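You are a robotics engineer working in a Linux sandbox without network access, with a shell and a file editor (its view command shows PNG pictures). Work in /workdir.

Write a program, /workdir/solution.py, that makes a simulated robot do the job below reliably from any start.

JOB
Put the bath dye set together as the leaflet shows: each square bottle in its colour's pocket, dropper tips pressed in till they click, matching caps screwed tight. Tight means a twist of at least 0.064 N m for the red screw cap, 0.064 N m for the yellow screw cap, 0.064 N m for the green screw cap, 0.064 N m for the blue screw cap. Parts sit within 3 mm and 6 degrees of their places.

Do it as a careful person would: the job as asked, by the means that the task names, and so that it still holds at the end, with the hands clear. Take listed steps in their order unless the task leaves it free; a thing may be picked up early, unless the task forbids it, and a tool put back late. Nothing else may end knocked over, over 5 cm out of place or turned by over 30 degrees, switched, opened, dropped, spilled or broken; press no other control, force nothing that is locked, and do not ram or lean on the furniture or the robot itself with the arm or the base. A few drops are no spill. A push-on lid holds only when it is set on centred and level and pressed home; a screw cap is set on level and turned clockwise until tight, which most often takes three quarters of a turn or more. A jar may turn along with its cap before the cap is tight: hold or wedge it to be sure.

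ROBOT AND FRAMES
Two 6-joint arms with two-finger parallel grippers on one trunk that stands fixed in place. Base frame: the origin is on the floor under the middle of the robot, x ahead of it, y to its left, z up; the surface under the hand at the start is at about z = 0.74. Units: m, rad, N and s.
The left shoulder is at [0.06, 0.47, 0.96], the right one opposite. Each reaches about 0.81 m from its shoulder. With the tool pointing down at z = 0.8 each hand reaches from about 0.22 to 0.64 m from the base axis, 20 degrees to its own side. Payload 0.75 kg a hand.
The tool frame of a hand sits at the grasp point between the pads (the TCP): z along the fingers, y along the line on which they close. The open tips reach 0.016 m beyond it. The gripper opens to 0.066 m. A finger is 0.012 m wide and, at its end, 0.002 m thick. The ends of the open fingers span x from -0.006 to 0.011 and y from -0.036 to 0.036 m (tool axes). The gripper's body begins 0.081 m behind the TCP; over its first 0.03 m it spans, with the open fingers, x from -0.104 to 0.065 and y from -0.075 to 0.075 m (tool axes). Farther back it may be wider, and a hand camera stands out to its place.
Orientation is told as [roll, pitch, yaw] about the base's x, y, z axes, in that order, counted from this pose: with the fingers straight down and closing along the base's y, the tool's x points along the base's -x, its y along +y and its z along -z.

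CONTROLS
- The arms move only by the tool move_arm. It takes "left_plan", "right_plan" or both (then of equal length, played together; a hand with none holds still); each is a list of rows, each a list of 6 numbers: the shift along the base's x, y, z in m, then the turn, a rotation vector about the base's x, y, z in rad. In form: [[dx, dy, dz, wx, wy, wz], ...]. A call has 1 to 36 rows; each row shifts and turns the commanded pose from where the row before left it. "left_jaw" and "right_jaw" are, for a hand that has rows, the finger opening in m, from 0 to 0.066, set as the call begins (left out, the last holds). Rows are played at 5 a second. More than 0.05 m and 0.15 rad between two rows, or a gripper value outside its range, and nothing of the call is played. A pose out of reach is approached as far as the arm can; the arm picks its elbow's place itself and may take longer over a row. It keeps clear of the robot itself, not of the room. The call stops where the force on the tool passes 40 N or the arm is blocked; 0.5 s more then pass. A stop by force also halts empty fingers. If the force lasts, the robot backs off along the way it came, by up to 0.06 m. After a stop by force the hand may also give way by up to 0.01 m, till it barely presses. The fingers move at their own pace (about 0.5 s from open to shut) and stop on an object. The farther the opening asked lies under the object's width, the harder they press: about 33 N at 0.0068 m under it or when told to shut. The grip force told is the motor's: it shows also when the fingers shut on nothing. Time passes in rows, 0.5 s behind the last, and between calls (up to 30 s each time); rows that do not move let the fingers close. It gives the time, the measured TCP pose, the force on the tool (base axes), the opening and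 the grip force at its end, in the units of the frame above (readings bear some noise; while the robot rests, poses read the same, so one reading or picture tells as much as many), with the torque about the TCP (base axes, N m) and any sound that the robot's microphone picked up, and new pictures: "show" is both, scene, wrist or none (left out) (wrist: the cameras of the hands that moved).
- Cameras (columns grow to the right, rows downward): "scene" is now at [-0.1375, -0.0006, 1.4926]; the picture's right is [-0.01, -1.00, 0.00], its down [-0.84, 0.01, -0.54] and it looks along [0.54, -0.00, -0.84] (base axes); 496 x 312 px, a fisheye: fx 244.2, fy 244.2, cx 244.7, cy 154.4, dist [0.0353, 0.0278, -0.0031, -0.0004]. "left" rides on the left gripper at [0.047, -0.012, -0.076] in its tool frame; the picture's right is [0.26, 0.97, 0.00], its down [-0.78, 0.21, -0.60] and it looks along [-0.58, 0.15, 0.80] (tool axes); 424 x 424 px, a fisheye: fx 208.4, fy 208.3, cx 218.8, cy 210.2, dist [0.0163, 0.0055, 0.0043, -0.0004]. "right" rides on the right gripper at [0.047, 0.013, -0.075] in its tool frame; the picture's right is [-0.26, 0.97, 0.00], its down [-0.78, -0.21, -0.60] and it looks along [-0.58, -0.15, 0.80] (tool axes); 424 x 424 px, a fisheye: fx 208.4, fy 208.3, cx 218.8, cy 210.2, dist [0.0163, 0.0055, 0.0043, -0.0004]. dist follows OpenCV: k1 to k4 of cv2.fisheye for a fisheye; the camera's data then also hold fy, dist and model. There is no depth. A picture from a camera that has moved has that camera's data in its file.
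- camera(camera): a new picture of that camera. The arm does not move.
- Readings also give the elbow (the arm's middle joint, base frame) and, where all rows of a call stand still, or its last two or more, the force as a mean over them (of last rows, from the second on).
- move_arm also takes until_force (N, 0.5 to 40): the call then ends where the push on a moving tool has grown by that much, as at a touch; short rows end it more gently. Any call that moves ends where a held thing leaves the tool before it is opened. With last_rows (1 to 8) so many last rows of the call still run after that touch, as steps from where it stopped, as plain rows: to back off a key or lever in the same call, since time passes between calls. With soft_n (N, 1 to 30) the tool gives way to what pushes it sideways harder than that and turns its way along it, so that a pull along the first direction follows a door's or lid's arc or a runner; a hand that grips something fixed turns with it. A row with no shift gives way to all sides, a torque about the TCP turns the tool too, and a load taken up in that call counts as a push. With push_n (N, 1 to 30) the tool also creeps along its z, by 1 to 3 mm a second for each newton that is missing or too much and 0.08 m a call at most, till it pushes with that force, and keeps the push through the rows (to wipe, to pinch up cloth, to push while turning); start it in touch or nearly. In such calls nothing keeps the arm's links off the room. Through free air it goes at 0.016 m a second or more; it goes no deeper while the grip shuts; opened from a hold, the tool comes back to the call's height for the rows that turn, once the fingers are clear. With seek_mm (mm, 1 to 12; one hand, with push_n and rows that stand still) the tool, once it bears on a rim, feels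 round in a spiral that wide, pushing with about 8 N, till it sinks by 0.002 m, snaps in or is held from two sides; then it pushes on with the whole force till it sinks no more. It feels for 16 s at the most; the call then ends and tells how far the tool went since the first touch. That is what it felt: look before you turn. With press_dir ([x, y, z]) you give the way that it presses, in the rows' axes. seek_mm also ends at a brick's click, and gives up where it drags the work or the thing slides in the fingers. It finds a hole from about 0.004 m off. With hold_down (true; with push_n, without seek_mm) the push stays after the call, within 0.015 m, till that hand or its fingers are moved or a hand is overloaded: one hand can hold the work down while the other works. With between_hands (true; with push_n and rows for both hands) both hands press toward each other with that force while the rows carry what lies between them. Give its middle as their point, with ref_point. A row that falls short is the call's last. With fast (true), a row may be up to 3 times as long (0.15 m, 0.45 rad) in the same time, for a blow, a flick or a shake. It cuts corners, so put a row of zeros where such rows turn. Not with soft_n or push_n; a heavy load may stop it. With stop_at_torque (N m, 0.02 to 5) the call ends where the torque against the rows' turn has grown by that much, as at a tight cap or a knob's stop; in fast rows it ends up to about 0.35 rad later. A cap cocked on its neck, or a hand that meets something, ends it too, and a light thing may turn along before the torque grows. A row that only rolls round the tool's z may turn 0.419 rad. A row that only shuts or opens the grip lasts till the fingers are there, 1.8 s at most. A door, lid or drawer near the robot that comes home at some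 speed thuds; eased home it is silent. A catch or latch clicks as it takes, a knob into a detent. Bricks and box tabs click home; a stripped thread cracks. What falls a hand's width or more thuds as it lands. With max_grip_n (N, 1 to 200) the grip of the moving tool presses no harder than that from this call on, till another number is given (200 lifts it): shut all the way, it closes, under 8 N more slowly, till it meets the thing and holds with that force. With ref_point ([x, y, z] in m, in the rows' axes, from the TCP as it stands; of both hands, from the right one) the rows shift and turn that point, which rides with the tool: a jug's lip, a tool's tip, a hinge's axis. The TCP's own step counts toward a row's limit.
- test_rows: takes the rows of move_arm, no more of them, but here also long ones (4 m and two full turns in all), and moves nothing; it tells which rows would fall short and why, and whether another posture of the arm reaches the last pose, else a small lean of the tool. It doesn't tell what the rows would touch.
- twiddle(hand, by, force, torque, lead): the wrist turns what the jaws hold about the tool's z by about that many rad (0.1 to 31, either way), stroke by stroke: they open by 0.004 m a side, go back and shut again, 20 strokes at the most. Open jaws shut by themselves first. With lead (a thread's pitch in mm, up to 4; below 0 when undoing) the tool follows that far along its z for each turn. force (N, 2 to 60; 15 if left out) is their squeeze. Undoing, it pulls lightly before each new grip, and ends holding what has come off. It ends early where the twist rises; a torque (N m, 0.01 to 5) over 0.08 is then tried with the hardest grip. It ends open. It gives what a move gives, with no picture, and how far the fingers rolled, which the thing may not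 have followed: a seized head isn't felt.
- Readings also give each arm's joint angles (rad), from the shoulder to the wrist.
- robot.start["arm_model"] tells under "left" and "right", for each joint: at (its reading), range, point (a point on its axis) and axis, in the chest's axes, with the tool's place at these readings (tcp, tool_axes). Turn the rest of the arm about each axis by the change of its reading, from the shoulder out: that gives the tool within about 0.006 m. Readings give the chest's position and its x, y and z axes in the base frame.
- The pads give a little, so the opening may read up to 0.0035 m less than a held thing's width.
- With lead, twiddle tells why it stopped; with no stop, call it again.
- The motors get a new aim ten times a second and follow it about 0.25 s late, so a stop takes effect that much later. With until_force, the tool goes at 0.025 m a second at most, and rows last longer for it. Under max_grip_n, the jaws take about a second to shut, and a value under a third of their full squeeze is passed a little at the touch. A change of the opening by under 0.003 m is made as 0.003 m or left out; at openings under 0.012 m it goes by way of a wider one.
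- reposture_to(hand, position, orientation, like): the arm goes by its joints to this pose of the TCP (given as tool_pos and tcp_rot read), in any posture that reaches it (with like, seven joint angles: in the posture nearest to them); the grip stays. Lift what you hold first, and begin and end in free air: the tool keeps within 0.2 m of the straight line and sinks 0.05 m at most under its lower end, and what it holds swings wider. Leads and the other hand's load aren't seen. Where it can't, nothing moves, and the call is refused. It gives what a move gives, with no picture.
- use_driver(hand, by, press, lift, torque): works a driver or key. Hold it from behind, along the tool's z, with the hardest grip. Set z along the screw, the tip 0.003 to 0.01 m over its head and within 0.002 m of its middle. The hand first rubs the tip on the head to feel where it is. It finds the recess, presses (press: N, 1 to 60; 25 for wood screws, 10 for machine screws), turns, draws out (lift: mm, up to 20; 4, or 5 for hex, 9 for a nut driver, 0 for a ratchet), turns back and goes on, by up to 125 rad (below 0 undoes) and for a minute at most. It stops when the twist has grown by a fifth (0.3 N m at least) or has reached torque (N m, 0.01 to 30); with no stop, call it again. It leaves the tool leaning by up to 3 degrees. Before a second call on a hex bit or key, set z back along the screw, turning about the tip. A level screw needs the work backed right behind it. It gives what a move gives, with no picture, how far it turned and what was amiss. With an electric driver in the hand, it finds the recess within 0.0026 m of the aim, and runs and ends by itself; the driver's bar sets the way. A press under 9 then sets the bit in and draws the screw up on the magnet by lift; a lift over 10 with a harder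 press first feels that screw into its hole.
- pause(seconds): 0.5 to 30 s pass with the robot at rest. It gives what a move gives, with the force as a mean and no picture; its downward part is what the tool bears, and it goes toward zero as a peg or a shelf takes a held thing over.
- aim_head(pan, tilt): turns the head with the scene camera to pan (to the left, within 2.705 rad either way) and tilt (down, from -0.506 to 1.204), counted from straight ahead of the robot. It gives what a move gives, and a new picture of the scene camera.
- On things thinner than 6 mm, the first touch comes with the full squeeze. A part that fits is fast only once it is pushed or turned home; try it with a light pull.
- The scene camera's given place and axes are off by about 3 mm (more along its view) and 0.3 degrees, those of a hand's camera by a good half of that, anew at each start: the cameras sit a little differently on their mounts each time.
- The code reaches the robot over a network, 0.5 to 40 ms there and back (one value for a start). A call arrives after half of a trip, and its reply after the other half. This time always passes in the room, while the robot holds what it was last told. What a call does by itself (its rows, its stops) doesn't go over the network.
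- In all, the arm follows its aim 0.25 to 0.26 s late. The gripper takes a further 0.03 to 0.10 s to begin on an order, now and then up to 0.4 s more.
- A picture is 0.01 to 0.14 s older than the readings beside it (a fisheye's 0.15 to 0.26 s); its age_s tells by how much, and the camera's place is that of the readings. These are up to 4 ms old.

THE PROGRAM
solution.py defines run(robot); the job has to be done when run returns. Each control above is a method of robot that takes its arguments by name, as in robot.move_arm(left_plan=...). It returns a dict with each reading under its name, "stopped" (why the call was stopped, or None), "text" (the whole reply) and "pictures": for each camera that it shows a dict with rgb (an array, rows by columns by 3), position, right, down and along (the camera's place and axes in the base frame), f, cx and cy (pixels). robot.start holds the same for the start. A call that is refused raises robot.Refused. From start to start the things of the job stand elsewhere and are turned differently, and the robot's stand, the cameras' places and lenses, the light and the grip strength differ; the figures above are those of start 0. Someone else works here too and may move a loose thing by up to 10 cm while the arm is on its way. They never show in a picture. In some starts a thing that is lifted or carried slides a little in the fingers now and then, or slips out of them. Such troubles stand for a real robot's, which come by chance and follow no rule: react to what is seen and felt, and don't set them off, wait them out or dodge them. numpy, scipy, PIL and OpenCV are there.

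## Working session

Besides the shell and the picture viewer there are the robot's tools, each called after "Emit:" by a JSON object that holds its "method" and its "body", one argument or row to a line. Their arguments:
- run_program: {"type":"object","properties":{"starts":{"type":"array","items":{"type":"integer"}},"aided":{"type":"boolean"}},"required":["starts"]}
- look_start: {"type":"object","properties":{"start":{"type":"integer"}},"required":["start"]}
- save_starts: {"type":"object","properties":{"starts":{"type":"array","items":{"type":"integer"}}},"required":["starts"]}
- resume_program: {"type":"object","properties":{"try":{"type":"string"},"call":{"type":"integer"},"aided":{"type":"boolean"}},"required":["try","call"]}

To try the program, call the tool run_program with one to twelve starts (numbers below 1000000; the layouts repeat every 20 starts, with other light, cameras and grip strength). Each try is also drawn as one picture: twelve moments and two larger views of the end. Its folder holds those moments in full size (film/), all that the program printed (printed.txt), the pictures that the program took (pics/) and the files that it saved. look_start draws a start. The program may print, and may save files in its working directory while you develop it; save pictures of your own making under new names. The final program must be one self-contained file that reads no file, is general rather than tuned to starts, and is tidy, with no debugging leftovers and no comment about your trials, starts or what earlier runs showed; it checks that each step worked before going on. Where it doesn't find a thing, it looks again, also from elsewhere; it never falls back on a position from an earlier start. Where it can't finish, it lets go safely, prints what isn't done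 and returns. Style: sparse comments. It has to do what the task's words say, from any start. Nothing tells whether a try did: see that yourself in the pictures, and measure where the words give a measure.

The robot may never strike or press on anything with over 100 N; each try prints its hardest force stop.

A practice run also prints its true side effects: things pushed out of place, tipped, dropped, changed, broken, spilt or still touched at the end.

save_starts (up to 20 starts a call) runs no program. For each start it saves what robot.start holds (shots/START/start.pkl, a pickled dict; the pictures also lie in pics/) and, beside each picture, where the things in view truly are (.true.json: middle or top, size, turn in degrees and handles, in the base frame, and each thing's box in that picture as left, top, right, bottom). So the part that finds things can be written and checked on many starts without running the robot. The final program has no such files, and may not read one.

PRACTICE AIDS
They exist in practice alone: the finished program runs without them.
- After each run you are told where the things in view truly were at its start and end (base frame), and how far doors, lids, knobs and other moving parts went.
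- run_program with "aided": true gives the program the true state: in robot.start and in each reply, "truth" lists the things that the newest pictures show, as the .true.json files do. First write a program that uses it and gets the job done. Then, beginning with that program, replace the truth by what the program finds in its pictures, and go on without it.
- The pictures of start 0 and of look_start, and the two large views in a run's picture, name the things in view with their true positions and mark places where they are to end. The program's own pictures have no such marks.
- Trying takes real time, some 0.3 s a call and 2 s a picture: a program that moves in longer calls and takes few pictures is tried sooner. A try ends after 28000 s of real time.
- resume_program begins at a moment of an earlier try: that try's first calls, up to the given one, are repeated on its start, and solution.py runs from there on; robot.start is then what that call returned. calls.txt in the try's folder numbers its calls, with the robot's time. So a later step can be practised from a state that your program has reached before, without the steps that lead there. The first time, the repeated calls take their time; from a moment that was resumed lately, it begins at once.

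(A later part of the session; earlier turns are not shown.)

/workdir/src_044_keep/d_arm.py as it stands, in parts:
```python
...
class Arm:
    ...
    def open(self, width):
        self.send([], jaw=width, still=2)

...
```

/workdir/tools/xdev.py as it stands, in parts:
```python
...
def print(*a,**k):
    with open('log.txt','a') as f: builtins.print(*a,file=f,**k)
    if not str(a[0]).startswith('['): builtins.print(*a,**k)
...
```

```bash
cd /workdir && sed -i 's/give_up/lose_sight/' src/g_job.py && grep -n "237\|236\|238" runs/045_start303/calls.txt | head -5; tools/mkr.sh 045_start303 237 5; tail -12 tools/m2.py; sed -n '150,200p' tools/xdev.py
```

```text
181:181 236.8 s move_arm
182:182 237.8 s pause
183:183 237.8 s camera
184:184 238.8 s move_arm
236:236 301.8 s move_arm
_run=run
def run(robot,snap=('045_start303',237)):
    global Job
    job=begin(robot,snap); J=Job; Job=lambda r:job
    try: _run(robot)
    except Abort as e: log('ABORT',e)
    finally: dump(); log('END pictures',SPY.pics)
def _stop(j,p):
    if len(j.fitted)>=5 and not (isinstance(p,Cap) and p in j.fitted): raise Abort('far enough')
wrapm(Job,'advance',before=_stop)
def lower(self,goal,force):
    GOAL[0]=goal; foot=self.held(self.load.bottom*UP) if self.load else PAD*UP; log('      start foot err',(self.pose(foot)-goal(foot))*1e3,'sag',self.slack[:,0]*1e3,'play',self.slack[:,1]*1e3)
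    try: return _lower(self,goal,force)
    finally: GOAL[0]=None
Arm.lower=lower
wrapm(Job,'sight_socket',after=lambda j,r,a,d:log('      off centre',j.off_centre[a.load.pocket,:2]*1e3))
def begin(robot,snap=None):
    global SPY,JOB,START0
    SPY=robot=Spy(robot)
    if snap:
        import glob
        JOB=unsnap(glob.glob(f'/workdir/runs/{snap[0]}*/snap_{snap[1]}.pkl')[0],robot); SPY.n=snap[1]
        for a in JOB.arms: a.matched=True
    else:
        START0={k:robot.start[k] for k in ('arm_model','chest position','chest axes','pictures')}
        JOB=Job(robot)
    return JOB
```

Emit:
{"method": "resume_program", "body": {
  "try": "045_start303",
  "call": 237,
  "aided": true
}}

```text
start 303: the program ran to its end; ended at 350 s after 41 calls; force stops 0; side effects: none; picture: runs/046_start303/film.png
truly, at the start (base frame, m): dye stand middle [0.397, 0.025, 0.757], turned -87.0 degrees; red stock bottle middle [0.305, 0.295, 0.782], turned -86.0 degrees; yellow stock bottle middle [0.303, 0.427, 0.782], turned -94.0 degrees; green stock bottle middle [0.306, 0.229, 0.782], turned -85.0 degrees; blue stock bottle middle [0.304, 0.361, 0.782], turned -91.0 degrees; dropper tip middle [0.41, -0.205, 0.764], turned -86.0 degrees; red screw cap middle [0.352, -0.264, 0.764], turned -86.0 degrees; dropper tip middle [0.415, -0.261, 0.764], turned -86.0 degrees; yellow screw cap middle [0.361, -0.383, 0.764], turned -86.0 degrees; dropper tip middle [0.419, -0.317, 0.764], turned -86.0 degrees; green screw cap middle [0.347, -0.204, 0.764], turned -86.0 degrees; dropper tip middle [0.424, -0.373, 0.764], turned -86.0 degrees; blue screw cap middle [0.357, -0.324, 0.764], turned -86.0 degrees; cap tray middle [0.382, -0.292, 0.748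], turned -86.0 degrees; spare cup middle [0.565, -0.01, 0.763], turned -90.0 degrees; spare cup middle [0.58, 0.09, 0.763], turned -90.0 degrees
truly, at the end (base frame, m): dye stand middle [0.309, 0.032, 0.757], turned -110.0 degrees; red stock bottle middle [0.348, 0.117, 0.788], turned -19.0 degrees; yellow stock bottle middle [0.327, 0.058, 0.788], turned -110.0 degrees; green stock bottle middle [0.306, 0.0, 0.788], turned -20.0 degrees; blue stock bottle middle [0.285, -0.058, 0.788], turned -20.0 degrees; red screw cap middle [0.352, -0.264, 0.764], turned -86.0 degrees; yellow screw cap middle [0.36, -0.384, 0.764], turned -86.0 degrees; green screw cap middle [0.347, -0.204, 0.764], turned -86.0 degrees; dropper tip middle [0.348, 0.117, 0.834], turned 74.0 degrees; blue screw cap middle [0.356, -0.324, 0.764], turned -86.0 degrees; bottle tray middle [0.304, 0.328, 0.745], turned -89.0 degrees; spare cup middle [0.58, 0.09, 0.763], turned -90.0 degrees; dye set leaflet middle [0.515, 0.38, 0.873], turned -90.0 degrees; cap tray middle [0.382, -0.292, 0.748], turned -86.0 degrees; stir stick middle [0.64, 0.21, 0.741], turned 70.0 degrees; measuring jug middle [0.565, -0.175, 0.812], turned -90.0 degrees
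```

```bash
cd /workdir && grep -v "step foot" runs/046_start303/log.txt | cut -c1-200 | head -40; cat src/[a-y]_*.py > final_047.py && cp final_047.py solution.py && python -m py_compile solution.py && python -m pyflakes solution.py 2>/dev/null; rm -rf src_047; cp -r src src_047; diff final_044.py final_047.py; df -h /workdir | tail -1
```

```text
[237 0.0] SNAP dropper tip of the red bottle
[237 0.0]       travel right [ 220. -400.  980.] yaw -0.0 [ 0.  0. -1.] q [1.21 0.98 0.84 0.02 1.29 1.55] to [ 0.41 -0.59  2.37  0.01  1.35  0.34]
[241 308.0] == pick left dropper tip of the red bottle [257.58  74.61 748.5 ] yaw -22.9 grip [254.38  75.75 769.8 ] z [ 0.  0. -1.] x [ 0.94 -0.33  0.  ] q [ 1.11  0.61  1.71 -0.02  0.84 -2.28] righti
[242 309.2]    open left p [217.68 401.   987.79] F [0.2, 0.1, -0.7] Mz 0.04 gap 32.0 g 0.0
[243 309.2]       travel left [213.3   90.35 820.1 ] yaw 160.4 [ 0.  0. -1.] q [ 0.41 -0.63  2.37 -0.02  1.39  0.49] to [ 1.19  0.42  1.83 -0.02  0.9  -2.21]
[248 321.4]       scan dropper tip red 0.018 0.0 [(0.72, [259.0, 69.0])]
[248 321.4]    v0 fit fit_part 101/112 at [259.25  69.49 751.05] moved [0.11 0.34 2.55] [-0.1 -0.1  0. ]
[248 321.4]       in tool [50.01  3.12 67.61] dropper tip [0.41, -0.205, 0.764] y-86 t0; dropper tip [0.414, -0.261, 0.764] y-86 t0; dropper tip [0.419, -0.317, 0.764] y-86 t0; dropper tip [0.26, 0.07
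[249 323.2]    settled left p [257.7   72.45 796.7 ] err [ 1.65  1.82 -0.96] [ 0.25  0.07 -0.34] F [-2.3, 3.8, 1.6] Mz -0.01 gap 32.0 g 0.2
[251 324.3]       scan dropper tip red 0.005 0.0 []
[251 324.3]    v1 fit fit_part 91/111 at [259.74  70.05 750.7 ] moved [ 0.48  0.56 -0.36] [-0.07  0.09 -0.  ]
[252 325.7]       start foot err [-0.74 -2.18  8.35] sag [ 1.15 20.71  7.94  2.12 -2.13 -2.7 ] play [ 2.54 17.91  6.87  2.12  3.75  1.98]
[255 327.9]    lowered left 0.7 left p [256.98  71.15 772.71] err [ 0.45 -0.03  0.71] [ 0.33 -0.37  0.22] F [-1.4, 1.9, 1.2] Mz 0.0 gap 32.0 g 0.1
[256 329.4]    shut left p [256.78  71.25 772.51] F [-1.0, 1.1, 3.9] Mz 0.01 gap 11.4 g 33.0
[257 331.0] == place left dropper tip of the red bottle [259.74  70.05 750.7 ] yaw 160.4
[257 331.0]       travel left [345.09 112.69 878.01] yaw 159.7 [ 0.  0. -1.] q [ 1.12  0.56  1.68 -0.03  0.92 -2.27] to [ 0.9   0.46  1.55 -0.02  1.15 -2.51]
[261 335.5]    v2 fit sight_load 28/39 at [347.04 112.14 853.85] moved [-0.38  0.04 -0.61] [0.01 0.05 0.  ]
[261 335.5]    v2 fit sight_load 35/40 at [346.95 112.21 853.9 ] moved [-0.47  0.1  -0.56] [0.01 0.06 0.  ]
[261 335.5]       held [ 2.39  0.07 22.59] [-0.01 -0.06  0.  ] | [([0.347, 0.116, 0.86], 1)]
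[261 335.5]    v2 fit sight_stand 269/272 at [309.1   28.53 774.83] moved [ 0.43  1.39 -0.04] [-0.01 -0.14 -0.03]
[261 335.5]    v2 fit sight_socket 165/221 at [348.85 113.04 750.99] moved [ 0.24 -0.07 -0.05] [0.03 0.01 0.08]
[261 335.5]       off centre [-0.01  0.25]
[262 336.7]    settled left p [347.12 113.09 869.49] err [ 1.09 -0.82 -0.13] [-0.05 -0.06  0.01] F [1.1, -0.7, 2.7] Mz 0.02 gap 11.4 g 33.5
[264 337.7]    v3 fit sight_load 24/39 at [349.24 112.63 845.43] moved [-0.12 -0.06 -0.59] [0.02 0.03 0.  ]
[264 337.7]    v3 fit sight_load 29/39 at [349.14 112.65 845.7 ] moved [-0.22 -0.04 -0.31] [0.01 0.02 0.  ]
[264 337.7]       held [ 2.2   0.19 22.9 ] [-0.01 -0.08  0.  ] | [([0.349, 0.116, 0.852], 1)]
[264 337.7]    v3 fit sight_stand 241/241 at [308.77  28.3  774.91] moved [-0.33 -0.23  0.08] [0.01 0.   0.01]
[264 337.7]    v3 fit sight_socket 145/184 at [348.5  112.97 751.09] moved [ 0.22  0.08 -0.05] [-0.01  0.02  0.43]
[264 337.7]       off centre [-0.16  0.18]
[264 337.7]    settled left p [347.03 113.59 868.59] err [ 1.13 -0.27 -0.44] [-0.02  0.07  0.01] F [0.6, -0.7, 0.9] Mz 0.04 gap 11.4 g 33.1
[264 337.7]       start foot err [ 0.99 -0.29 20.76] sag [-0.44 21.89 11.33  0.56 -4.07  1.13] play [ 2.51 18.2   7.    2.11  3.88  1.95]
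[271 343.0]    lowered left 4.1 left p [346.38 113.57 851.96] err [ 0.38 -0.29  4.13] [0.7  0.93 0.02] F [-2.3, 3.7, 5.5] Mz -0.01 gap 11.2 g 32.8
[272 343.8]       bear 8 left p [346.48 113.28 851.67] err [ 0.1 -0.3 -0.3] [-0.07 -0.04  0.  ] F [-2.4, 2.4, 9.0] Mz 0.01 gap 11.2 g 32.5 q5 -2.51 lag 1.2 strain 0.012
[273 344.5]       bear 11 left p [346.38 113.17 851.57] err [-0.1 -0.1 -0.1] [ 0.02  0.06 -0.  ] F [1.6, -0.5, 12.1] Mz 0.02 gap 11.2 g 32.9 q5 -2.52 lag 0.9 strain 0.015
[274 345.2]       bear 14 left p [346.38 113.17 851.47] err [ 0.   0.  -0.1] [ 0. -0.  0.] F [-0.5, 0.9, 14.2] Mz -0.03 gap 11.2 g 33.1 q5 -2.52 lag 1.1 strain -0.008
[275 346.0] move_arm TEXT heard: snap
[275 346.0]       bear 17 left p [345.98 113.37 849.96] err [-0.4   0.2  -1.51] [ 0.16  0.13 -0.  ] F [-2.0, 1.9, 14.3] Mz -0.02 gap 11.2 g 33.0 q5 -2.51 lag 1.4 strain -0.002
[277 348.2]    open left p [346.18 113.38 849.86] F [4.1, -3.8, 0.0] Mz 0.01 gap 27.3 g 0.2
[278 349.8] ABORT far enough
[278 349.8] max rss MB 123 cpu 2.26100259
1278,1292c1278,1286
<     def sight(self, arm, part, known=None):
<         """Refines the part's pose from a new picture; gives what is known of it then."""
<         view = arm.look()
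<         found = scan(view, part, part.spot, 0.018 if known is None else 0.005, part.tilt)
<         if found and found[0][0] > (0.38 if known is None else 0.3):
<             start = found[0][1]
<             if not part.tilt:
<                 spin = wrap(yaw_of(start.R) - yaw_of(part.pose.R), np.pi / 2) if isinstance(part, Bottle) else 0.0
<                 start.R = yawed(yaw_of(part.pose.R) + spin)
<             fit = fit_part(view, part, start) if known is None else \
<                 fit_part(view, part, start, part.pose, loosened(known, [0.0008] * 3 + [0.004] * 3))
<             rivals = scan_fallen(view, part, part.spot, 0.02) if known is None and fit.share < 0.8 else []
<             if fit.share > 0.3 and all(rival.share < fit.share + 0.12 for rival in rivals):
<                 part.pose, part.last_seen = fit.pose, fit.pose.p
<                 return fit.known
---
>     def spotted(self, view, part, half, least):
>         """The part's pose within half of where it was, if colour and outline rate it at least so well."""
>         pose = next((pose for score, pose in scan(view, part, part.spot, half, part.tilt) if score > least), None)
>         if pose and not part.tilt:
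>             spin = wrap(yaw_of(pose.R) - yaw_of(part.pose.R), np.pi / 2) if isinstance(part, Bottle) else 0.0
>             pose.R = yawed(yaw_of(part.pose.R) + spin)
>         return pose
> 
>     def lose_sight(self, view, part):
1296a1291,1310
>     def sight(self, arm, part):
>         """Refines the part's pose from a new picture; gives what is known of it then."""
>         view = arm.look()
>         start = self.spotted(view, part, 0.018, 0.38)
>         fit = start and fit_part(view, part, start)
>         rivals = scan_fallen(view, part, part.spot, 0.02) if fit and fit.share < 0.8 else []
>         if not fit or fit.share <= 0.3 or any(rival.share >= fit.share + 0.12 for rival in rivals):
>             self.lose_sight(view, part)
>         part.pose, part.last_seen = fit.pose, fit.pose.p
>         return fit.known
> 
>     def sight_closely(self, arm, part, known):
>         """Refines it again from close by. Where its colour doesn't show from there, a clear outline will do."""
>         view = arm.look()
>         start = self.spotted(view, part, 0.005, 0.3)
>         fit = fit_part(view, part, start or part.pose, part.pose, loosened(known, [0.0008] * 3 + [0.004] * 3))
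>         if fit.share <= (0.3 if start else 0.6):
>             self.lose_sight(view, part)
>         part.pose, part.last_seen = fit.pose, fit.pose.p
> 
1359c1373
<         self.sight(arm, part, known)
---
>         self.sight_closely(arm, part, known)
/dev/vda        252G   15G   67G  18% /
```

Emit:
{"method": "run_program", "body": {
  "starts": [4000,4001,4002,4005,4008,4010,4015,4019,4003,4007,4011,4013]
}}

```text
start 4000: the program ran to its end; ended at 1259 s after 960 calls; force stops 0; side effects: none; picture: runs/047_start4000/film.png
truly, at the start (base frame, m): dye stand middle [0.378, 0.127, 0.757], turned -88.0 degrees; red stock bottle middle [0.288, 0.435, 0.782], turned -79.0 degrees; yellow stock bottle middle [0.269, 0.565, 0.782], turned -87.0 degrees; green stock bottle middle [0.297, 0.369, 0.782], turned -78.0 degrees; blue stock bottle middle [0.278, 0.5, 0.782], turned -84.0 degrees; dropper tip middle [0.311, -0.068, 0.764], turned -88.0 degrees; red screw cap middle [0.25, -0.124, 0.764], turned -88.0 degrees; dropper tip middle [0.313, -0.124, 0.764], turned -88.0 degrees; yellow screw cap middle [0.255, -0.244, 0.764], turned -88.0 degrees; dropper tip middle [0.315, -0.18, 0.764], turned -88.0 degrees; green screw cap middle [0.247, -0.064, 0.764], turned -88.0 degrees; dropper tip middle [0.318, -0.236, 0.764], turned -88.0 degrees; blue screw cap middle [0.252, -0.184, 0.764], turned -88.0 degrees; cap tray middle [0.279, -0.153, 0.748], turned -88.0 degrees; measuring jug middle [0.515, -0.075, 0.812], turned -90.0 degrees; spare cup middle [0.515, 0.09, 0.763], turned -90.0 degrees
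truly, at the end (base frame, m): dye stand middle [0.379, 0.127, 0.757], turned -88.0 degrees; red stock bottle middle [0.384, 0.22, 0.788], turned -1.0 degrees; yellow stock bottle middle [0.386, 0.158, 0.788], turned -91.0 degrees; green stock bottle middle [0.388, 0.096, 0.788], turned -1.0 degrees; blue stock bottle middle [0.39, 0.034, 0.788], turned -1.0 degrees; red screw cap middle [0.384, 0.22, 0.833], turned 133.0 degrees; yellow screw cap middle [0.386, 0.158, 0.833], turned 104.0 degrees; green screw cap middle [0.388, 0.096, 0.833], turned -89.0 degrees; blue screw cap middle [0.39, 0.034, 0.833], turned 91.0 degrees; bottle tray middle [0.283, 0.467, 0.745], turned -82.0 degrees; dye set leaflet middle [0.465, 0.48, 0.873], turned -90.0 degrees; cap tray middle [0.28, -0.152, 0.748], turned -87.0 degrees; drying tray middle [0.532, -0.325, 0.747], turned -90.0 degrees; bath bomb middle [0.56, -0.405, 0.768], turned -90.0 degrees; bath bomb middle [0.575, -0.33, 0.768], turned -90.0 degrees; spare cup middle [0.53, 0.19, 0.763], turned -90.0 degrees
truly, parts that move: lamp head turns from 0 (shut) to 45 (open) degrees: 0.2 at the start, 0.2 to 0.2 on the way, 0.2 at the end
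Trying again: the yellow cap is not as it was.
The set is complete.

start 4001: the program ran to its end; ended at 1339 s after 996 calls; force stops 0; side effects: none; picture: runs/047_start4001/film.png
truly, at the start (base frame, m): dye stand middle [0.435, 0.13, 0.757], turned -90.0 degrees; red stock bottle middle [0.326, 0.353, 0.782], turned -89.0 degrees; yellow stock bottle middle [0.33, 0.485, 0.782], turned -97.0 degrees; green stock bottle middle [0.323, 0.287, 0.782], turned -88.0 degrees; blue stock bottle middle [0.328, 0.419, 0.782], turned -94.0 degrees; dropper tip middle [0.398, -0.091, 0.764], turned -80.0 degrees; red screw cap middle [0.345, -0.156, 0.764], turned -80.0 degrees; dropper tip middle [0.408, -0.146, 0.764], turned -80.0 degrees; yellow screw cap middle [0.367, -0.274, 0.764], turned -80.0 degrees; dropper tip middle [0.418, -0.202, 0.764], turned -80.0 degrees; green screw cap middle [0.335, -0.097, 0.764], turned -80.0 degrees; dropper tip middle [0.428, -0.257, 0.764], turned -80.0 degrees; blue screw cap middle [0.356, -0.215, 0.764], turned -80.0 degrees; cap tray middle [0.378, -0.18, 0.748], turned -80.0 degrees; measuring jug middle [0.565, -0.075, 0.812], turned -90.0 degrees; bath bomb middle [0.62, -0.25, 0.768], turned -90.0 degrees
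truly, at the end (base frame, m): dye stand middle [0.432, 0.125, 0.757], turned -92.0 degrees; red stock bottle middle [0.443, 0.217, 0.788], turned 178.0 degrees; yellow stock bottle middle [0.441, 0.156, 0.788], turned -92.0 degrees; green stock bottle middle [0.439, 0.094, 0.788], turned -2.0 degrees; blue stock bottle middle [0.437, 0.032, 0.788], turned 178.0 degrees; red screw cap middle [0.443, 0.217, 0.833], turned 99.0 degrees; yellow screw cap middle [0.441, 0.156, 0.833], turned 92.0 degrees; green screw cap middle [0.439, 0.094, 0.833], turned 100.0 degrees; blue screw cap middle [0.437, 0.032, 0.833], turned 100.0 degrees; bottle tray middle [0.327, 0.386, 0.745], turned -92.0 degrees; dye set leaflet middle [0.515, 0.48, 0.873], turned -90.0 degrees; cap tray middle [0.38, -0.178, 0.748], turned -79.0 degrees; drying tray middle [0.582, -0.325, 0.747], turned -90.0 degrees; bath bomb middle [0.61, -0.405, 0.768], turned -90.0 degrees
truly, parts that move: mould lid turns from 0 (shut) to 172 (open) degrees: -0 at the start, -0 to -0 on the way, -0 at the end
The set is complete.

start 4002: the program ran to its end; ended at 1108 s after 866 calls; force stops 0; side effects: none; picture: runs/047_start4002/film.png
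truly, at the start (base frame, m): dye stand middle [0.337, -0.031, 0.757], turned -89.0 degrees; red stock bottle middle [0.252, 0.257, 0.782], turned -87.0 degrees; yellow stock bottle middle [0.253, 0.389, 0.782], turned -95.0 degrees; green stock bottle middle [0.252, 0.191, 0.782], turned -86.0 degrees; blue stock bottle middle [0.253, 0.323, 0.782], turned -92.0 degrees; dropper tip middle [0.358, -0.242, 0.764], turned -85.0 degrees; red screw cap middle [0.3, -0.301, 0.764], turned -85.0 degrees; dropper tip middle [0.363, -0.298, 0.764], turned -85.0 degrees; yellow screw cap middle [0.311, -0.421, 0.764], turned -85.0 degrees; dropper tip middle [0.368, -0.354, 0.764], turned -85.0 degrees; green screw cap middle [0.295, -0.242, 0.764], turned -85.0 degrees; dropper tip middle [0.373, -0.409, 0.764], turned -85.0 degrees; blue screw cap middle [0.306, -0.361, 0.764], turned -85.0 degrees; cap tray middle [0.331, -0.329, 0.748], turned -85.0 degrees; bath bomb middle [0.57, -0.4, 0.768], turned -90.0 degrees; spare cup middle [0.515, -0.06, 0.763], turned -90.0 degrees
truly, at the end (base frame, m): dye stand middle [0.337, -0.031, 0.757], turned -89.0 degrees; red stock bottle middle [0.344, 0.062, 0.788], turned -2.0 degrees; yellow stock bottle middle [0.345, 0.0, 0.788], turned -92.0 degrees; green stock bottle middle [0.346, -0.062, 0.788], turned -2.0 degrees; blue stock bottle middle [0.346, -0.124, 0.788], turned 179.0 degrees; dropper tip middle [0.346, -0.124, 0.834], turned -81.0 degrees; red screw cap middle [0.344, 0.062, 0.833], turned 85.0 degrees; yellow screw cap middle [0.345, 0.0, 0.833], turned -77.0 degrees; dropper tip middle [0.345, -0.062, 0.834], turned -82.0 degrees; green screw cap middle [0.345, -0.062, 0.833], turned -75.0 degrees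; dropper tip middle [0.345, 0.0, 0.834], turned -78.0 degrees; blue screw cap middle [0.346, -0.124, 0.833], turned -84.0 degrees; bottle tray middle [0.253, 0.29, 0.745], turned -90.0 degrees; cap tray middle [0.334, -0.328, 0.748], turned -85.0 degrees; dye set leaflet middle [0.465, 0.33, 0.873], turned -90.0 degrees; measuring jug middle [0.515, -0.225, 0.812], turned -90.0 degrees
Trying again: the yellow cap is not as it was.
The set is complete.

start 4005: the program ran to its end; ended at 1267 s after 917 calls; force stops 0; side effects: none; picture: runs/047_start4005/film.png
truly, at the start (base frame, m): dye stand middle [0.467, 0.019, 0.757], turned -93.0 degrees; red stock bottle middle [0.382, 0.3, 0.782], turned -87.0 degrees; yellow stock bottle middle [0.383, 0.432, 0.782], turned -95.0 degrees; green stock bottle middle [0.382, 0.234, 0.782], turned -86.0 degrees; blue stock bottle middle [0.382, 0.366, 0.782], turned -92.0 degrees; dropper tip middle [0.419, -0.193, 0.764], turned -90.0 degrees; red screw cap middle [0.357, -0.248, 0.764], turned -90.0 degrees; dropper tip middle [0.42, -0.249, 0.764], turned -90.0 degrees; yellow screw cap middle [0.358, -0.368, 0.764], turned -90.0 degrees; dropper tip middle [0.42, -0.305, 0.764], turned -90.0 degrees; green screw cap middle [0.356, -0.188, 0.764], turned -90.0 degrees; dropper tip middle [0.421, -0.361, 0.764], turned -90.0 degrees; blue screw cap middle [0.357, -0.308, 0.764], turned -90.0 degrees; cap tray middle [0.385, -0.277, 0.748], turned -90.0 degrees; measuring jug middle [0.615, -0.175, 0.812], turned -90.0 degrees; bottle tray middle [0.382, 0.333, 0.745], turned -90.0 degrees
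truly, at the end (base frame, m): dye stand middle [0.463, 0.014, 0.757], turned -99.0 degrees; red stock bottle middle [0.483, 0.104, 0.788], turned -9.0 degrees; yellow stock bottle middle [0.475, 0.043, 0.788], turned -98.0 degrees; green stock bottle middle [0.465, -0.017, 0.788], turned -9.0 degrees; blue stock bottle middle [0.456, -0.079, 0.788], turned -9.0 degrees; red screw cap middle [0.483, 0.104, 0.833], turned 82.0 degrees; yellow screw cap middle [0.475, 0.043, 0.833], turned 83.0 degrees; green screw cap middle [0.465, -0.017, 0.833], turned -98.0 degrees; blue screw cap middle [0.456, -0.079, 0.833], turned -98.0 degrees; bottle tray middle [0.382, 0.333, 0.745], turned -90.0 degrees; cap tray middle [0.386, -0.277, 0.748], turned -90.0 degrees; dye set leaflet middle [0.565, 0.38, 0.873], turned -90.0 degrees
The set is complete.

start 4008: the program ran to its end; ended at 1359 s after 1083 calls; force stops 0; side effects: none; picture: runs/047_start4008/film.png
truly, at the start (base frame, m): dye stand middle [0.329, 0.126, 0.757], turned -88.0 degrees; red stock bottle middle [0.229, 0.398, 0.782], turned -79.0 degrees; yellow stock bottle middle [0.212, 0.529, 0.782], turned -87.0 degrees; green stock bottle middle [0.238, 0.333, 0.782], turned -78.0 degrees; blue stock bottle middle [0.221, 0.464, 0.782], turned -84.0 degrees; dropper tip middle [0.296, -0.1, 0.764], turned -91.0 degrees; red screw cap middle [0.231, -0.153, 0.764], turned -91.0 degrees; dropper tip middle [0.294, -0.156, 0.764], turned -91.0 degrees; yellow screw cap middle [0.228, -0.273, 0.764], turned -91.0 degrees; dropper tip middle [0.293, -0.212, 0.764], turned -91.0 degrees; green screw cap middle [0.233, -0.093, 0.764], turned -91.0 degrees; dropper tip middle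 [0.291, -0.268, 0.764], turned -91.0 degrees; blue screw cap middle [0.23, -0.213, 0.764], turned -91.0 degrees; measuring jug middle [0.465, -0.075, 0.812], turned -90.0 degrees; spare cup middle [0.465, 0.09, 0.763], turned -90.0 degrees; cap tray middle [0.259, -0.183, 0.748], turned -91.0 degrees
truly, at the end (base frame, m): dye stand middle [0.329, 0.125, 0.757], turned -88.0 degrees; red stock bottle middle [0.334, 0.219, 0.788], turned -91.0 degrees; yellow stock bottle middle [0.336, 0.157, 0.788], turned 180.0 degrees; green stock bottle middle [0.338, 0.095, 0.788], turned 0.0 degrees; blue stock bottle middle [0.341, 0.033, 0.788], turned -179.0 degrees; red screw cap middle [0.334, 0.219, 0.833], turned 79.0 degrees; yellow screw cap middle [0.336, 0.157, 0.833], turned 88.0 degrees; green screw cap middle [0.338, 0.095, 0.833], turned 76.0 degrees; dropper tip middle [0.341, 0.033, 0.834], turned -91.0 degrees; blue screw cap middle [0.341, 0.033, 0.833], turned -90.0 degrees; bottle tray middle [0.225, 0.431, 0.745], turned -82.0 degrees; dye set leaflet middle [0.415, 0.48, 0.873], turned -90.0 degrees; cap tray middle [0.261, -0.18, 0.748], turned -91.0 degrees; bath bomb middle [0.51, -0.405, 0.768], turned -90.0 degrees; drying tray middle [0.482, -0.325, 0.747], turned -90.0 degrees; bath bomb middle [0.525, -0.33, 0.768], turned -90.0 degrees
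Trying again: the green cap is not as it was.
The set is complete.

start 4010: the program ran to its end; ended at 1256 s after 997 calls; force stops 0; side effects: none; picture: runs/047_start4010/film.png
truly, at the start (base frame, m): dye stand middle [0.322, 0.069, 0.757], turned -89.0 degrees; red stock bottle middle [0.224, 0.385, 0.782], turned -83.0 degrees; yellow stock bottle middle [0.215, 0.517, 0.782], turned -91.0 degrees; green stock bottle middle [0.228, 0.319, 0.782], turned -82.0 degrees; blue stock bottle middle [0.22, 0.451, 0.782], turned -88.0 degrees; dropper tip middle [0.289, -0.13, 0.764], turned -84.0 degrees; red screw cap middle [0.232, -0.191, 0.764], turned -84.0 degrees; dropper tip middle [0.295, -0.186, 0.764], turned -84.0 degrees; yellow screw cap middle [0.246, -0.31, 0.764], turned -84.0 degrees; dropper tip middle [0.302, -0.242, 0.764], turned -84.0 degrees; green screw cap middle [0.226, -0.131, 0.764], turned -84.0 degrees; dropper tip middle [0.308, -0.297, 0.764], turned -84.0 degrees; blue screw cap middle [0.239, -0.251, 0.764], turned -84.0 degrees; measuring jug middle [0.465, -0.125, 0.812], turned -90.0 degrees; cap tray middle [0.264, -0.218, 0.748], turned -84.0 degrees; spare cup middle [0.465, 0.04, 0.763], turned -90.0 degrees
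truly, at the end (base frame, m): dye stand middle [0.322, 0.069, 0.757], turned -89.0 degrees; red stock bottle middle [0.329, 0.162, 0.788], turned -92.0 degrees; yellow stock bottle middle [0.33, 0.1, 0.788], turned 178.0 degrees; green stock bottle middle [0.331, 0.038, 0.788], turned -2.0 degrees; blue stock bottle middle [0.331, -0.024, 0.788], turned 178.0 degrees; dropper tip middle [0.331, -0.024, 0.834], turned -81.0 degrees; red screw cap middle [0.329, 0.162, 0.833], turned 96.0 degrees; yellow screw cap middle [0.33, 0.1, 0.833], turned 97.0 degrees; green screw cap middle [0.331, 0.038, 0.833], turned 95.0 degrees; blue screw cap middle [0.331, -0.024, 0.833], turned -84.0 degrees; bottle tray middle [0.222, 0.418, 0.745], turned -86.0 degrees; dye set leaflet middle [0.415, 0.43, 0.873], turned -90.0 degrees; cap tray middle [0.264, -0.217, 0.748], turned -83.0 degrees; drying tray middle [0.482, -0.375, 0.747], turned -90.0 degrees; bath bomb middle [0.51, -0.455, 0.768], turned -90.0 degrees; bath bomb middle [0.525, -0.38, 0.768], turned -90.0 degrees
Trying again: the blue cap is not as it was.
The set is complete.

start 4015: the program ran to its end; ended at 1222 s after 905 calls; force stops 0; side effects: none; picture: runs/047_start4015/film.png
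truly, at the start (base frame, m): dye stand middle [0.435, 0.03, 0.757], turned -90.0 degrees; red stock bottle middle [0.311, 0.321, 0.782], turned -95.0 degrees; yellow stock bottle middle [0.33, 0.452, 0.782], turned -103.0 degrees; green stock bottle middle [0.301, 0.256, 0.782], turned -94.0 degrees; blue stock bottle middle [0.32, 0.386, 0.782], turned -100.0 degrees; dropper tip middle [0.419, -0.187, 0.764], turned -86.0 degrees; red screw cap middle [0.36, -0.246, 0.764], turned -86.0 degrees; dropper tip middle [0.423, -0.243, 0.764], turned -86.0 degrees; yellow screw cap middle [0.369, -0.365, 0.764], turned -86.0 degrees; dropper tip middle [0.427, -0.299, 0.764], turned -86.0 degrees; green screw cap middle [0.355, -0.186, 0.764], turned -86.0 degrees; dropper tip middle [0.431, -0.355, 0.764], turned -86.0 degrees; blue screw cap middle [0.364, -0.305, 0.764], turned -86.0 degrees; spare cup middle [0.565, -0.01, 0.763], turned -90.0 degrees; cap tray middle [0.39, -0.273, 0.748], turned -86.0 degrees; spare cup middle [0.58, 0.09, 0.763], turned -90.0 degrees
truly, at the end (base frame, m): dye stand middle [0.434, 0.028, 0.757], turned -93.0 degrees; red stock bottle middle [0.447, 0.12, 0.788], turned 177.0 degrees; yellow stock bottle middle [0.444, 0.058, 0.788], turned -93.0 degrees; green stock bottle middle [0.44, -0.003, 0.788], turned -4.0 degrees; blue stock bottle middle [0.436, -0.065, 0.788], turned 177.0 degrees; red screw cap middle [0.447, 0.12, 0.833], turned 90.0 degrees; yellow screw cap middle [0.444, 0.058, 0.833], turned 92.0 degrees; green screw cap middle [0.44, -0.003, 0.833], turned -89.0 degrees; blue screw cap middle [0.436, -0.065, 0.833], turned -89.0 degrees; bottle tray middle [0.316, 0.354, 0.745], turned -98.0 degrees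; cap tray middle [0.391, -0.273, 0.748], turned -86.0 degrees; dye set leaflet middle [0.515, 0.38, 0.873], turned -90.0 degrees; drying tray middle [0.582, -0.425, 0.747], turned -90.0 degrees
Trying again: the yellow cap is not as it was.
The set is complete.

start 4019: the program ran to its end; ended at 1336 s after 970 calls; force stops 0; side effects: none; picture: runs/047_start4019/film.png
truly, at the start (base frame, m): dye stand middle [0.477, 0.078, 0.757], turned -92.0 degrees; red stock bottle middle [0.375, 0.339, 0.782], turned -95.0 degrees; yellow stock bottle middle [0.394, 0.47, 0.782], turned -103.0 degrees; green stock bottle middle [0.365, 0.274, 0.782], turned -94.0 degrees; blue stock bottle middle [0.384, 0.405, 0.782], turned -100.0 degrees; dropper tip middle [0.48, -0.175, 0.764], turned -106.0 degrees; red screw cap middle [0.404, -0.21, 0.764], turned -106.0 degrees; dropper tip middle [0.465, -0.228, 0.764], turned -106.0 degrees; yellow screw cap middle [0.372, -0.325, 0.764], turned -106.0 degrees; dropper tip middle [0.45, -0.282, 0.764], turned -106.0 degrees; green screw cap middle [0.42, -0.152, 0.764], turned -106.0 degrees; dropper tip middle [0.435, -0.336, 0.764], turned -106.0 degrees; blue screw cap middle [0.388, -0.268, 0.764], turned -106.0 degrees; cap tray middle [0.423, -0.246, 0.748], turned -106.0 degrees; measuring jug middle [0.615, -0.125, 0.812], turned -90.0 degrees; spare cup middle [0.615, 0.04, 0.763], turned -90.0 degrees
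truly, at the end (base frame, m): dye stand middle [0.474, 0.074, 0.757], turned -97.0 degrees; red stock bottle middle [0.492, 0.164, 0.788], turned 173.0 degrees; yellow stock bottle middle [0.485, 0.103, 0.788], turned -95.0 degrees; green stock bottle middle [0.478, 0.042, 0.788], turned 172.0 degrees; blue stock bottle middle [0.47, -0.019, 0.788], turned -7.0 degrees; red screw cap middle [0.492, 0.164, 0.833], turned 77.0 degrees; yellow screw cap middle [0.485, 0.103, 0.833], turned 77.0 degrees; green screw cap middle [0.478, 0.042, 0.833], turned 67.0 degrees; blue screw cap middle [0.47, -0.019, 0.833], turned -112.0 degrees; bottle tray middle [0.379, 0.372, 0.745], turned -98.0 degrees; cap tray middle [0.424, -0.245, 0.748], turned -105.0 degrees; dye set leaflet middle [0.565, 0.43, 0.873], turned -90.0 degrees
The set is complete.

start 4003: the program ran to its end; ended at 1230 s after 948 calls; force stops 0; side effects: none; picture: runs/047_start4003/film.png
truly, at the start (base frame, m): dye stand middle [0.397, 0.025, 0.757], turned -87.0 degrees; red stock bottle middle [0.305, 0.295, 0.782], turned -86.0 degrees; yellow stock bottle middle [0.303, 0.427, 0.782], turned -94.0 degrees; green stock bottle middle [0.306, 0.229, 0.782], turned -85.0 degrees; blue stock bottle middle [0.304, 0.361, 0.782], turned -91.0 degrees; dropper tip middle [0.41, -0.205, 0.764], turned -86.0 degrees; red screw cap middle [0.352, -0.264, 0.764], turned -86.0 degrees; dropper tip middle [0.415, -0.261, 0.764], turned -86.0 degrees; yellow screw cap middle [0.361, -0.383, 0.764], turned -86.0 degrees; dropper tip middle [0.419, -0.317, 0.764], turned -86.0 degrees; green screw cap middle [0.347, -0.204, 0.764], turned -86.0 degrees; dropper tip middle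 [0.424, -0.373, 0.764], turned -86.0 degrees; blue screw cap middle [0.357, -0.324, 0.764], turned -86.0 degrees; cap tray middle [0.382, -0.292, 0.748], turned -86.0 degrees; bath bomb middle [0.62, -0.35, 0.768], turned -90.0 degrees; drying tray middle [0.582, -0.425, 0.747], turned -90.0 degrees
truly, at the end (base frame, m): dye stand middle [0.375, 0.011, 0.757], turned -88.0 degrees; red stock bottle middle [0.379, 0.104, 0.788], turned -1.0 degrees; yellow stock bottle middle [0.382, 0.042, 0.788], turned -90.0 degrees; green stock bottle middle [0.384, -0.02, 0.788], turned 180.0 degrees; blue stock bottle middle [0.387, -0.082, 0.788], turned 180.0 degrees; red screw cap middle [0.379, 0.104, 0.833], turned 49.0 degrees; yellow screw cap middle [0.382, 0.042, 0.833], turned 94.0 degrees; dropper tip middle [0.384, -0.02, 0.834], turned -78.0 degrees; green screw cap middle [0.384, -0.02, 0.833], turned -85.0 degrees; dropper tip middle [0.387, -0.082, 0.834], turned -75.0 degrees; blue screw cap middle [0.387, -0.082, 0.833], turned -85.0 degrees; bottle tray middle [0.304, 0.328, 0.745], turned -89.0 degrees; cap tray middle [0.384, -0.291, 0.748], turned -86.0 degrees; dye set leaflet middle [0.515, 0.38, 0.873], turned -90.0 degrees; drying tray middle [0.582, -0.425, 0.747], turned -90.0 degrees
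Trying again: the red bottle has slid in the fingers.
Trying again: the red cap is not as it was.
The set is complete.

start 4007: the program ran to its end; ended at 1100 s after 881 calls; force stops 0; side effects: none; picture: runs/047_start4007/film.png
truly, at the start (base frame, m): dye stand middle [0.331, -0.03, 0.757], turned -94.0 degrees; red stock bottle middle [0.222, 0.261, 0.782], turned -85.0 degrees; yellow stock bottle middle [0.217, 0.393, 0.782], turned -93.0 degrees; green stock bottle middle [0.225, 0.195, 0.782], turned -84.0 degrees; blue stock bottle middle [0.22, 0.327, 0.782], turned -90.0 degrees; dropper tip middle [0.334, -0.273, 0.764], turned -90.0 degrees; red screw cap middle [0.271, -0.327, 0.764], turned -90.0 degrees; dropper tip middle [0.334, -0.329, 0.764], turned -90.0 degrees; yellow screw cap middle [0.27, -0.447, 0.764], turned -90.0 degrees; dropper tip middle [0.334, -0.385, 0.764], turned -90.0 degrees; green screw cap middle [0.271, -0.267, 0.764], turned -90.0 degrees; dropper tip middle [0.333, -0.441, 0.764], turned -90.0 degrees; blue screw cap middle [0.271, -0.387, 0.764], turned -90.0 degrees; spare cup middle [0.465, -0.06, 0.763], turned -90.0 degrees; spare cup middle [0.48, 0.04, 0.763], turned -90.0 degrees; cap tray middle [0.299, -0.357, 0.748], turned -90.0 degrees
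truly, at the end (base frame, m): dye stand middle [0.331, -0.03, 0.757], turned -94.0 degrees; red stock bottle middle [0.345, 0.062, 0.788], turned 173.0 degrees; yellow stock bottle middle [0.341, 0.0, 0.788], turned -6.0 degrees; green stock bottle middle [0.337, -0.062, 0.788], turned -6.0 degrees; blue stock bottle middle [0.333, -0.123, 0.788], turned -7.0 degrees; dropper tip middle [0.341, 0.0, 0.834], turned -96.0 degrees; red screw cap middle [0.345, 0.062, 0.833], turned 94.0 degrees; dropper tip middle [0.337, -0.062, 0.834], turned -96.0 degrees; yellow screw cap middle [0.341, 0.0, 0.833], turned -84.0 degrees; dropper tip middle [0.333, -0.123, 0.834], turned -96.0 degrees; green screw cap middle [0.337, -0.062, 0.833], turned -96.0 degrees; blue screw cap middle [0.333, -0.123, 0.833], turned -87.0 degrees; dye set leaflet middle [0.399, 0.329, 0.873], turned -89.0 degrees; cap tray middle [0.3, -0.356, 0.748], turned -90.0 degrees; bottle tray middle [0.221, 0.294, 0.745], turned -88.0 degrees; measuring jug middle [0.465, -0.225, 0.812], turned -90.0 degrees
The set is complete.

start 4011: the program ran to its end; ended at 1217 s after 926 calls; force stops 0; side effects: none; picture: runs/047_start4011/film.png
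truly, at the start (base frame, m): dye stand middle [0.332, 0.166, 0.757], turned -89.0 degrees; red stock bottle middle [0.239, 0.483, 0.782], turned -87.0 degrees; yellow stock bottle middle [0.239, 0.615, 0.782], turned -95.0 degrees; green stock bottle middle [0.239, 0.417, 0.782], turned -86.0 degrees; blue stock bottle middle [0.239, 0.549, 0.782], turned -92.0 degrees; dropper tip middle [0.321, -0.065, 0.764], turned -86.0 degrees; red screw cap middle [0.262, -0.123, 0.764], turned -86.0 degrees; dropper tip middle [0.325, -0.121, 0.764], turned -86.0 degrees; yellow screw cap middle [0.27, -0.243, 0.764], turned -86.0 degrees; dropper tip middle [0.329, -0.177, 0.764], turned -86.0 degrees; green screw cap middle [0.258, -0.063, 0.764], turned -86.0 degrees; dropper tip middle [0.332, -0.233, 0.764], turned -86.0 degrees; blue screw cap middle [0.266, -0.183, 0.764], turned -86.0 degrees; measuring jug middle [0.465, -0.025, 0.812], turned -90.0 degrees; cap tray middle [0.292, -0.151, 0.748], turned -86.0 degrees; spare cup middle [0.48, 0.24, 0.763], turned -90.0 degrees
truly, at the end (base frame, m): dye stand middle [0.333, 0.166, 0.757], turned -89.0 degrees; red stock bottle middle [0.339, 0.259, 0.788], turned 88.0 degrees; yellow stock bottle middle [0.34, 0.197, 0.788], turned -90.0 degrees; green stock bottle middle [0.341, 0.135, 0.788], turned -2.0 degrees; blue stock bottle middle [0.342, 0.073, 0.788], turned 178.0 degrees; red screw cap middle [0.339, 0.259, 0.833], turned 84.0 degrees; yellow screw cap middle [0.34, 0.197, 0.833], turned 105.0 degrees; green screw cap middle [0.341, 0.135, 0.833], turned -87.0 degrees; blue screw cap middle [0.342, 0.073, 0.833], turned 93.0 degrees; bottle tray middle [0.239, 0.516, 0.745], turned -90.0 degrees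; dye set leaflet middle [0.415, 0.53, 0.873], turned -90.0 degrees; cap tray middle [0.293, -0.149, 0.748], turned -86.0 degrees; bath bomb middle [0.51, -0.355, 0.768], turned -90.0 degrees; spare cup middle [0.48, 0.24, 0.763], turned -90.0 degrees; drying tray middle [0.482, -0.275, 0.747], turned -90.0 degrees; bath bomb middle [0.525, -0.28, 0.768], turned -90.0 degrees
truly, parts that move: lamp head turns from 0 (shut) to 45 (open) degrees: 0.2 at the start, 0.2 to 0.2 on the way, 0.2 at the end
The set is complete.

start 4013: the program ran to its end; ended at 1264 s after 914 calls; force stops 0; side effects: none; picture: runs/047_start4013/film.png
truly, at the start (base frame, m): dye stand middle [0.512, 0.023, 0.757], turned -90.0 degrees; red stock bottle middle [0.445, 0.326, 0.782], turned -83.0 degrees; yellow stock bottle middle [0.436, 0.458, 0.782], turned -91.0 degrees; green stock bottle middle [0.45, 0.26, 0.782], turned -82.0 degrees; blue stock bottle middle [0.441, 0.392, 0.782], turned -88.0 degrees; dropper tip middle [0.518, -0.191, 0.764], turned -93.0 degrees; red screw cap middle [0.453, -0.242, 0.764], turned -93.0 degrees; dropper tip middle [0.516, -0.247, 0.764], turned -93.0 degrees; yellow screw cap middle [0.447, -0.362, 0.764], turned -93.0 degrees; dropper tip middle [0.513, -0.303, 0.764], turned -93.0 degrees; green screw cap middle [0.456, -0.182, 0.764], turned -93.0 degrees; dropper tip middle [0.51, -0.359, 0.764], turned -93.0 degrees; blue screw cap middle [0.45, -0.302, 0.764], turned -93.0 degrees; cap tray middle [0.479, -0.273, 0.748], turned -93.0 degrees; bottle tray middle [0.443, 0.359, 0.745], turned -86.0 degrees; measuring jug middle [0.665, -0.175, 0.812], turned -90.0 degrees
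truly, at the end (base frame, m): dye stand middle [0.507, 0.018, 0.757], turned -94.0 degrees; red stock bottle middle [0.521, 0.109, 0.788], turned -4.0 degrees; yellow stock bottle middle [0.517, 0.048, 0.788], turned -92.0 degrees; green stock bottle middle [0.512, -0.013, 0.788], turned 176.0 degrees; blue stock bottle middle [0.507, -0.075, 0.788], turned 176.0 degrees; red screw cap middle [0.521, 0.109, 0.833], turned 128.0 degrees; yellow screw cap middle [0.517, 0.048, 0.833], turned 72.0 degrees; green screw cap middle [0.512, -0.013, 0.833], turned -79.0 degrees; blue screw cap middle [0.508, -0.075, 0.833], turned -96.0 degrees; bottle tray middle [0.443, 0.359, 0.745], turned -86.0 degrees; cap tray middle [0.48, -0.273, 0.748], turned -93.0 degrees; dye set leaflet middle [0.615, 0.38, 0.873], turned -90.0 degrees
The set is complete.
```

```bash
cd /workdir && cmp solution.py final_047.py && cmp solution.py runs/047_start4003/solution.py && ls runs/047_start4003 runs/047_start4003/film && cat runs/047_start4003/printed.txt && sed -n '/def check_hold/,/^    def /p' src/d_arm.py && python - <<'E'
from PIL import Image
print(Image.open('/workdir/runs/047_start4003/film.png').size)
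E
```

```text
runs/047_start4003:
calls.txt
film
film.png
pics
printed.txt
solution.py

runs/047_start4003/film:
00_0s.png
01_39s.png
02_81s.png
03_116s.png
04_184s.png
05_285s.png
06_439s.png
07_572s.png
08_707s.png
09_828s.png
10_1030s.png
11_1230s.png
Trying again: the red bottle has slid in the fingers.
Trying again: the red cap is not as it was.
The set is complete.
    def check_hold(self):
        """Makes sure of the load. One that has slid on to its narrower part is reckoned with there from now on."""
        if self.empty():
            raise Setback(f"the {self.load.name} has slipped out")
        if not self.grips():
            slide = max(0.002, self.load.waist - self.held.inv()(FINGER_END * UP)[2])
            self.held, self.width = self.held @ Pose(-slide * UP), self.gap + 0.001
            raise Setback(f"the {self.load.name} has slid in the fingers")

    def joints_for(self, pose, near):
(1280, 1000)
```

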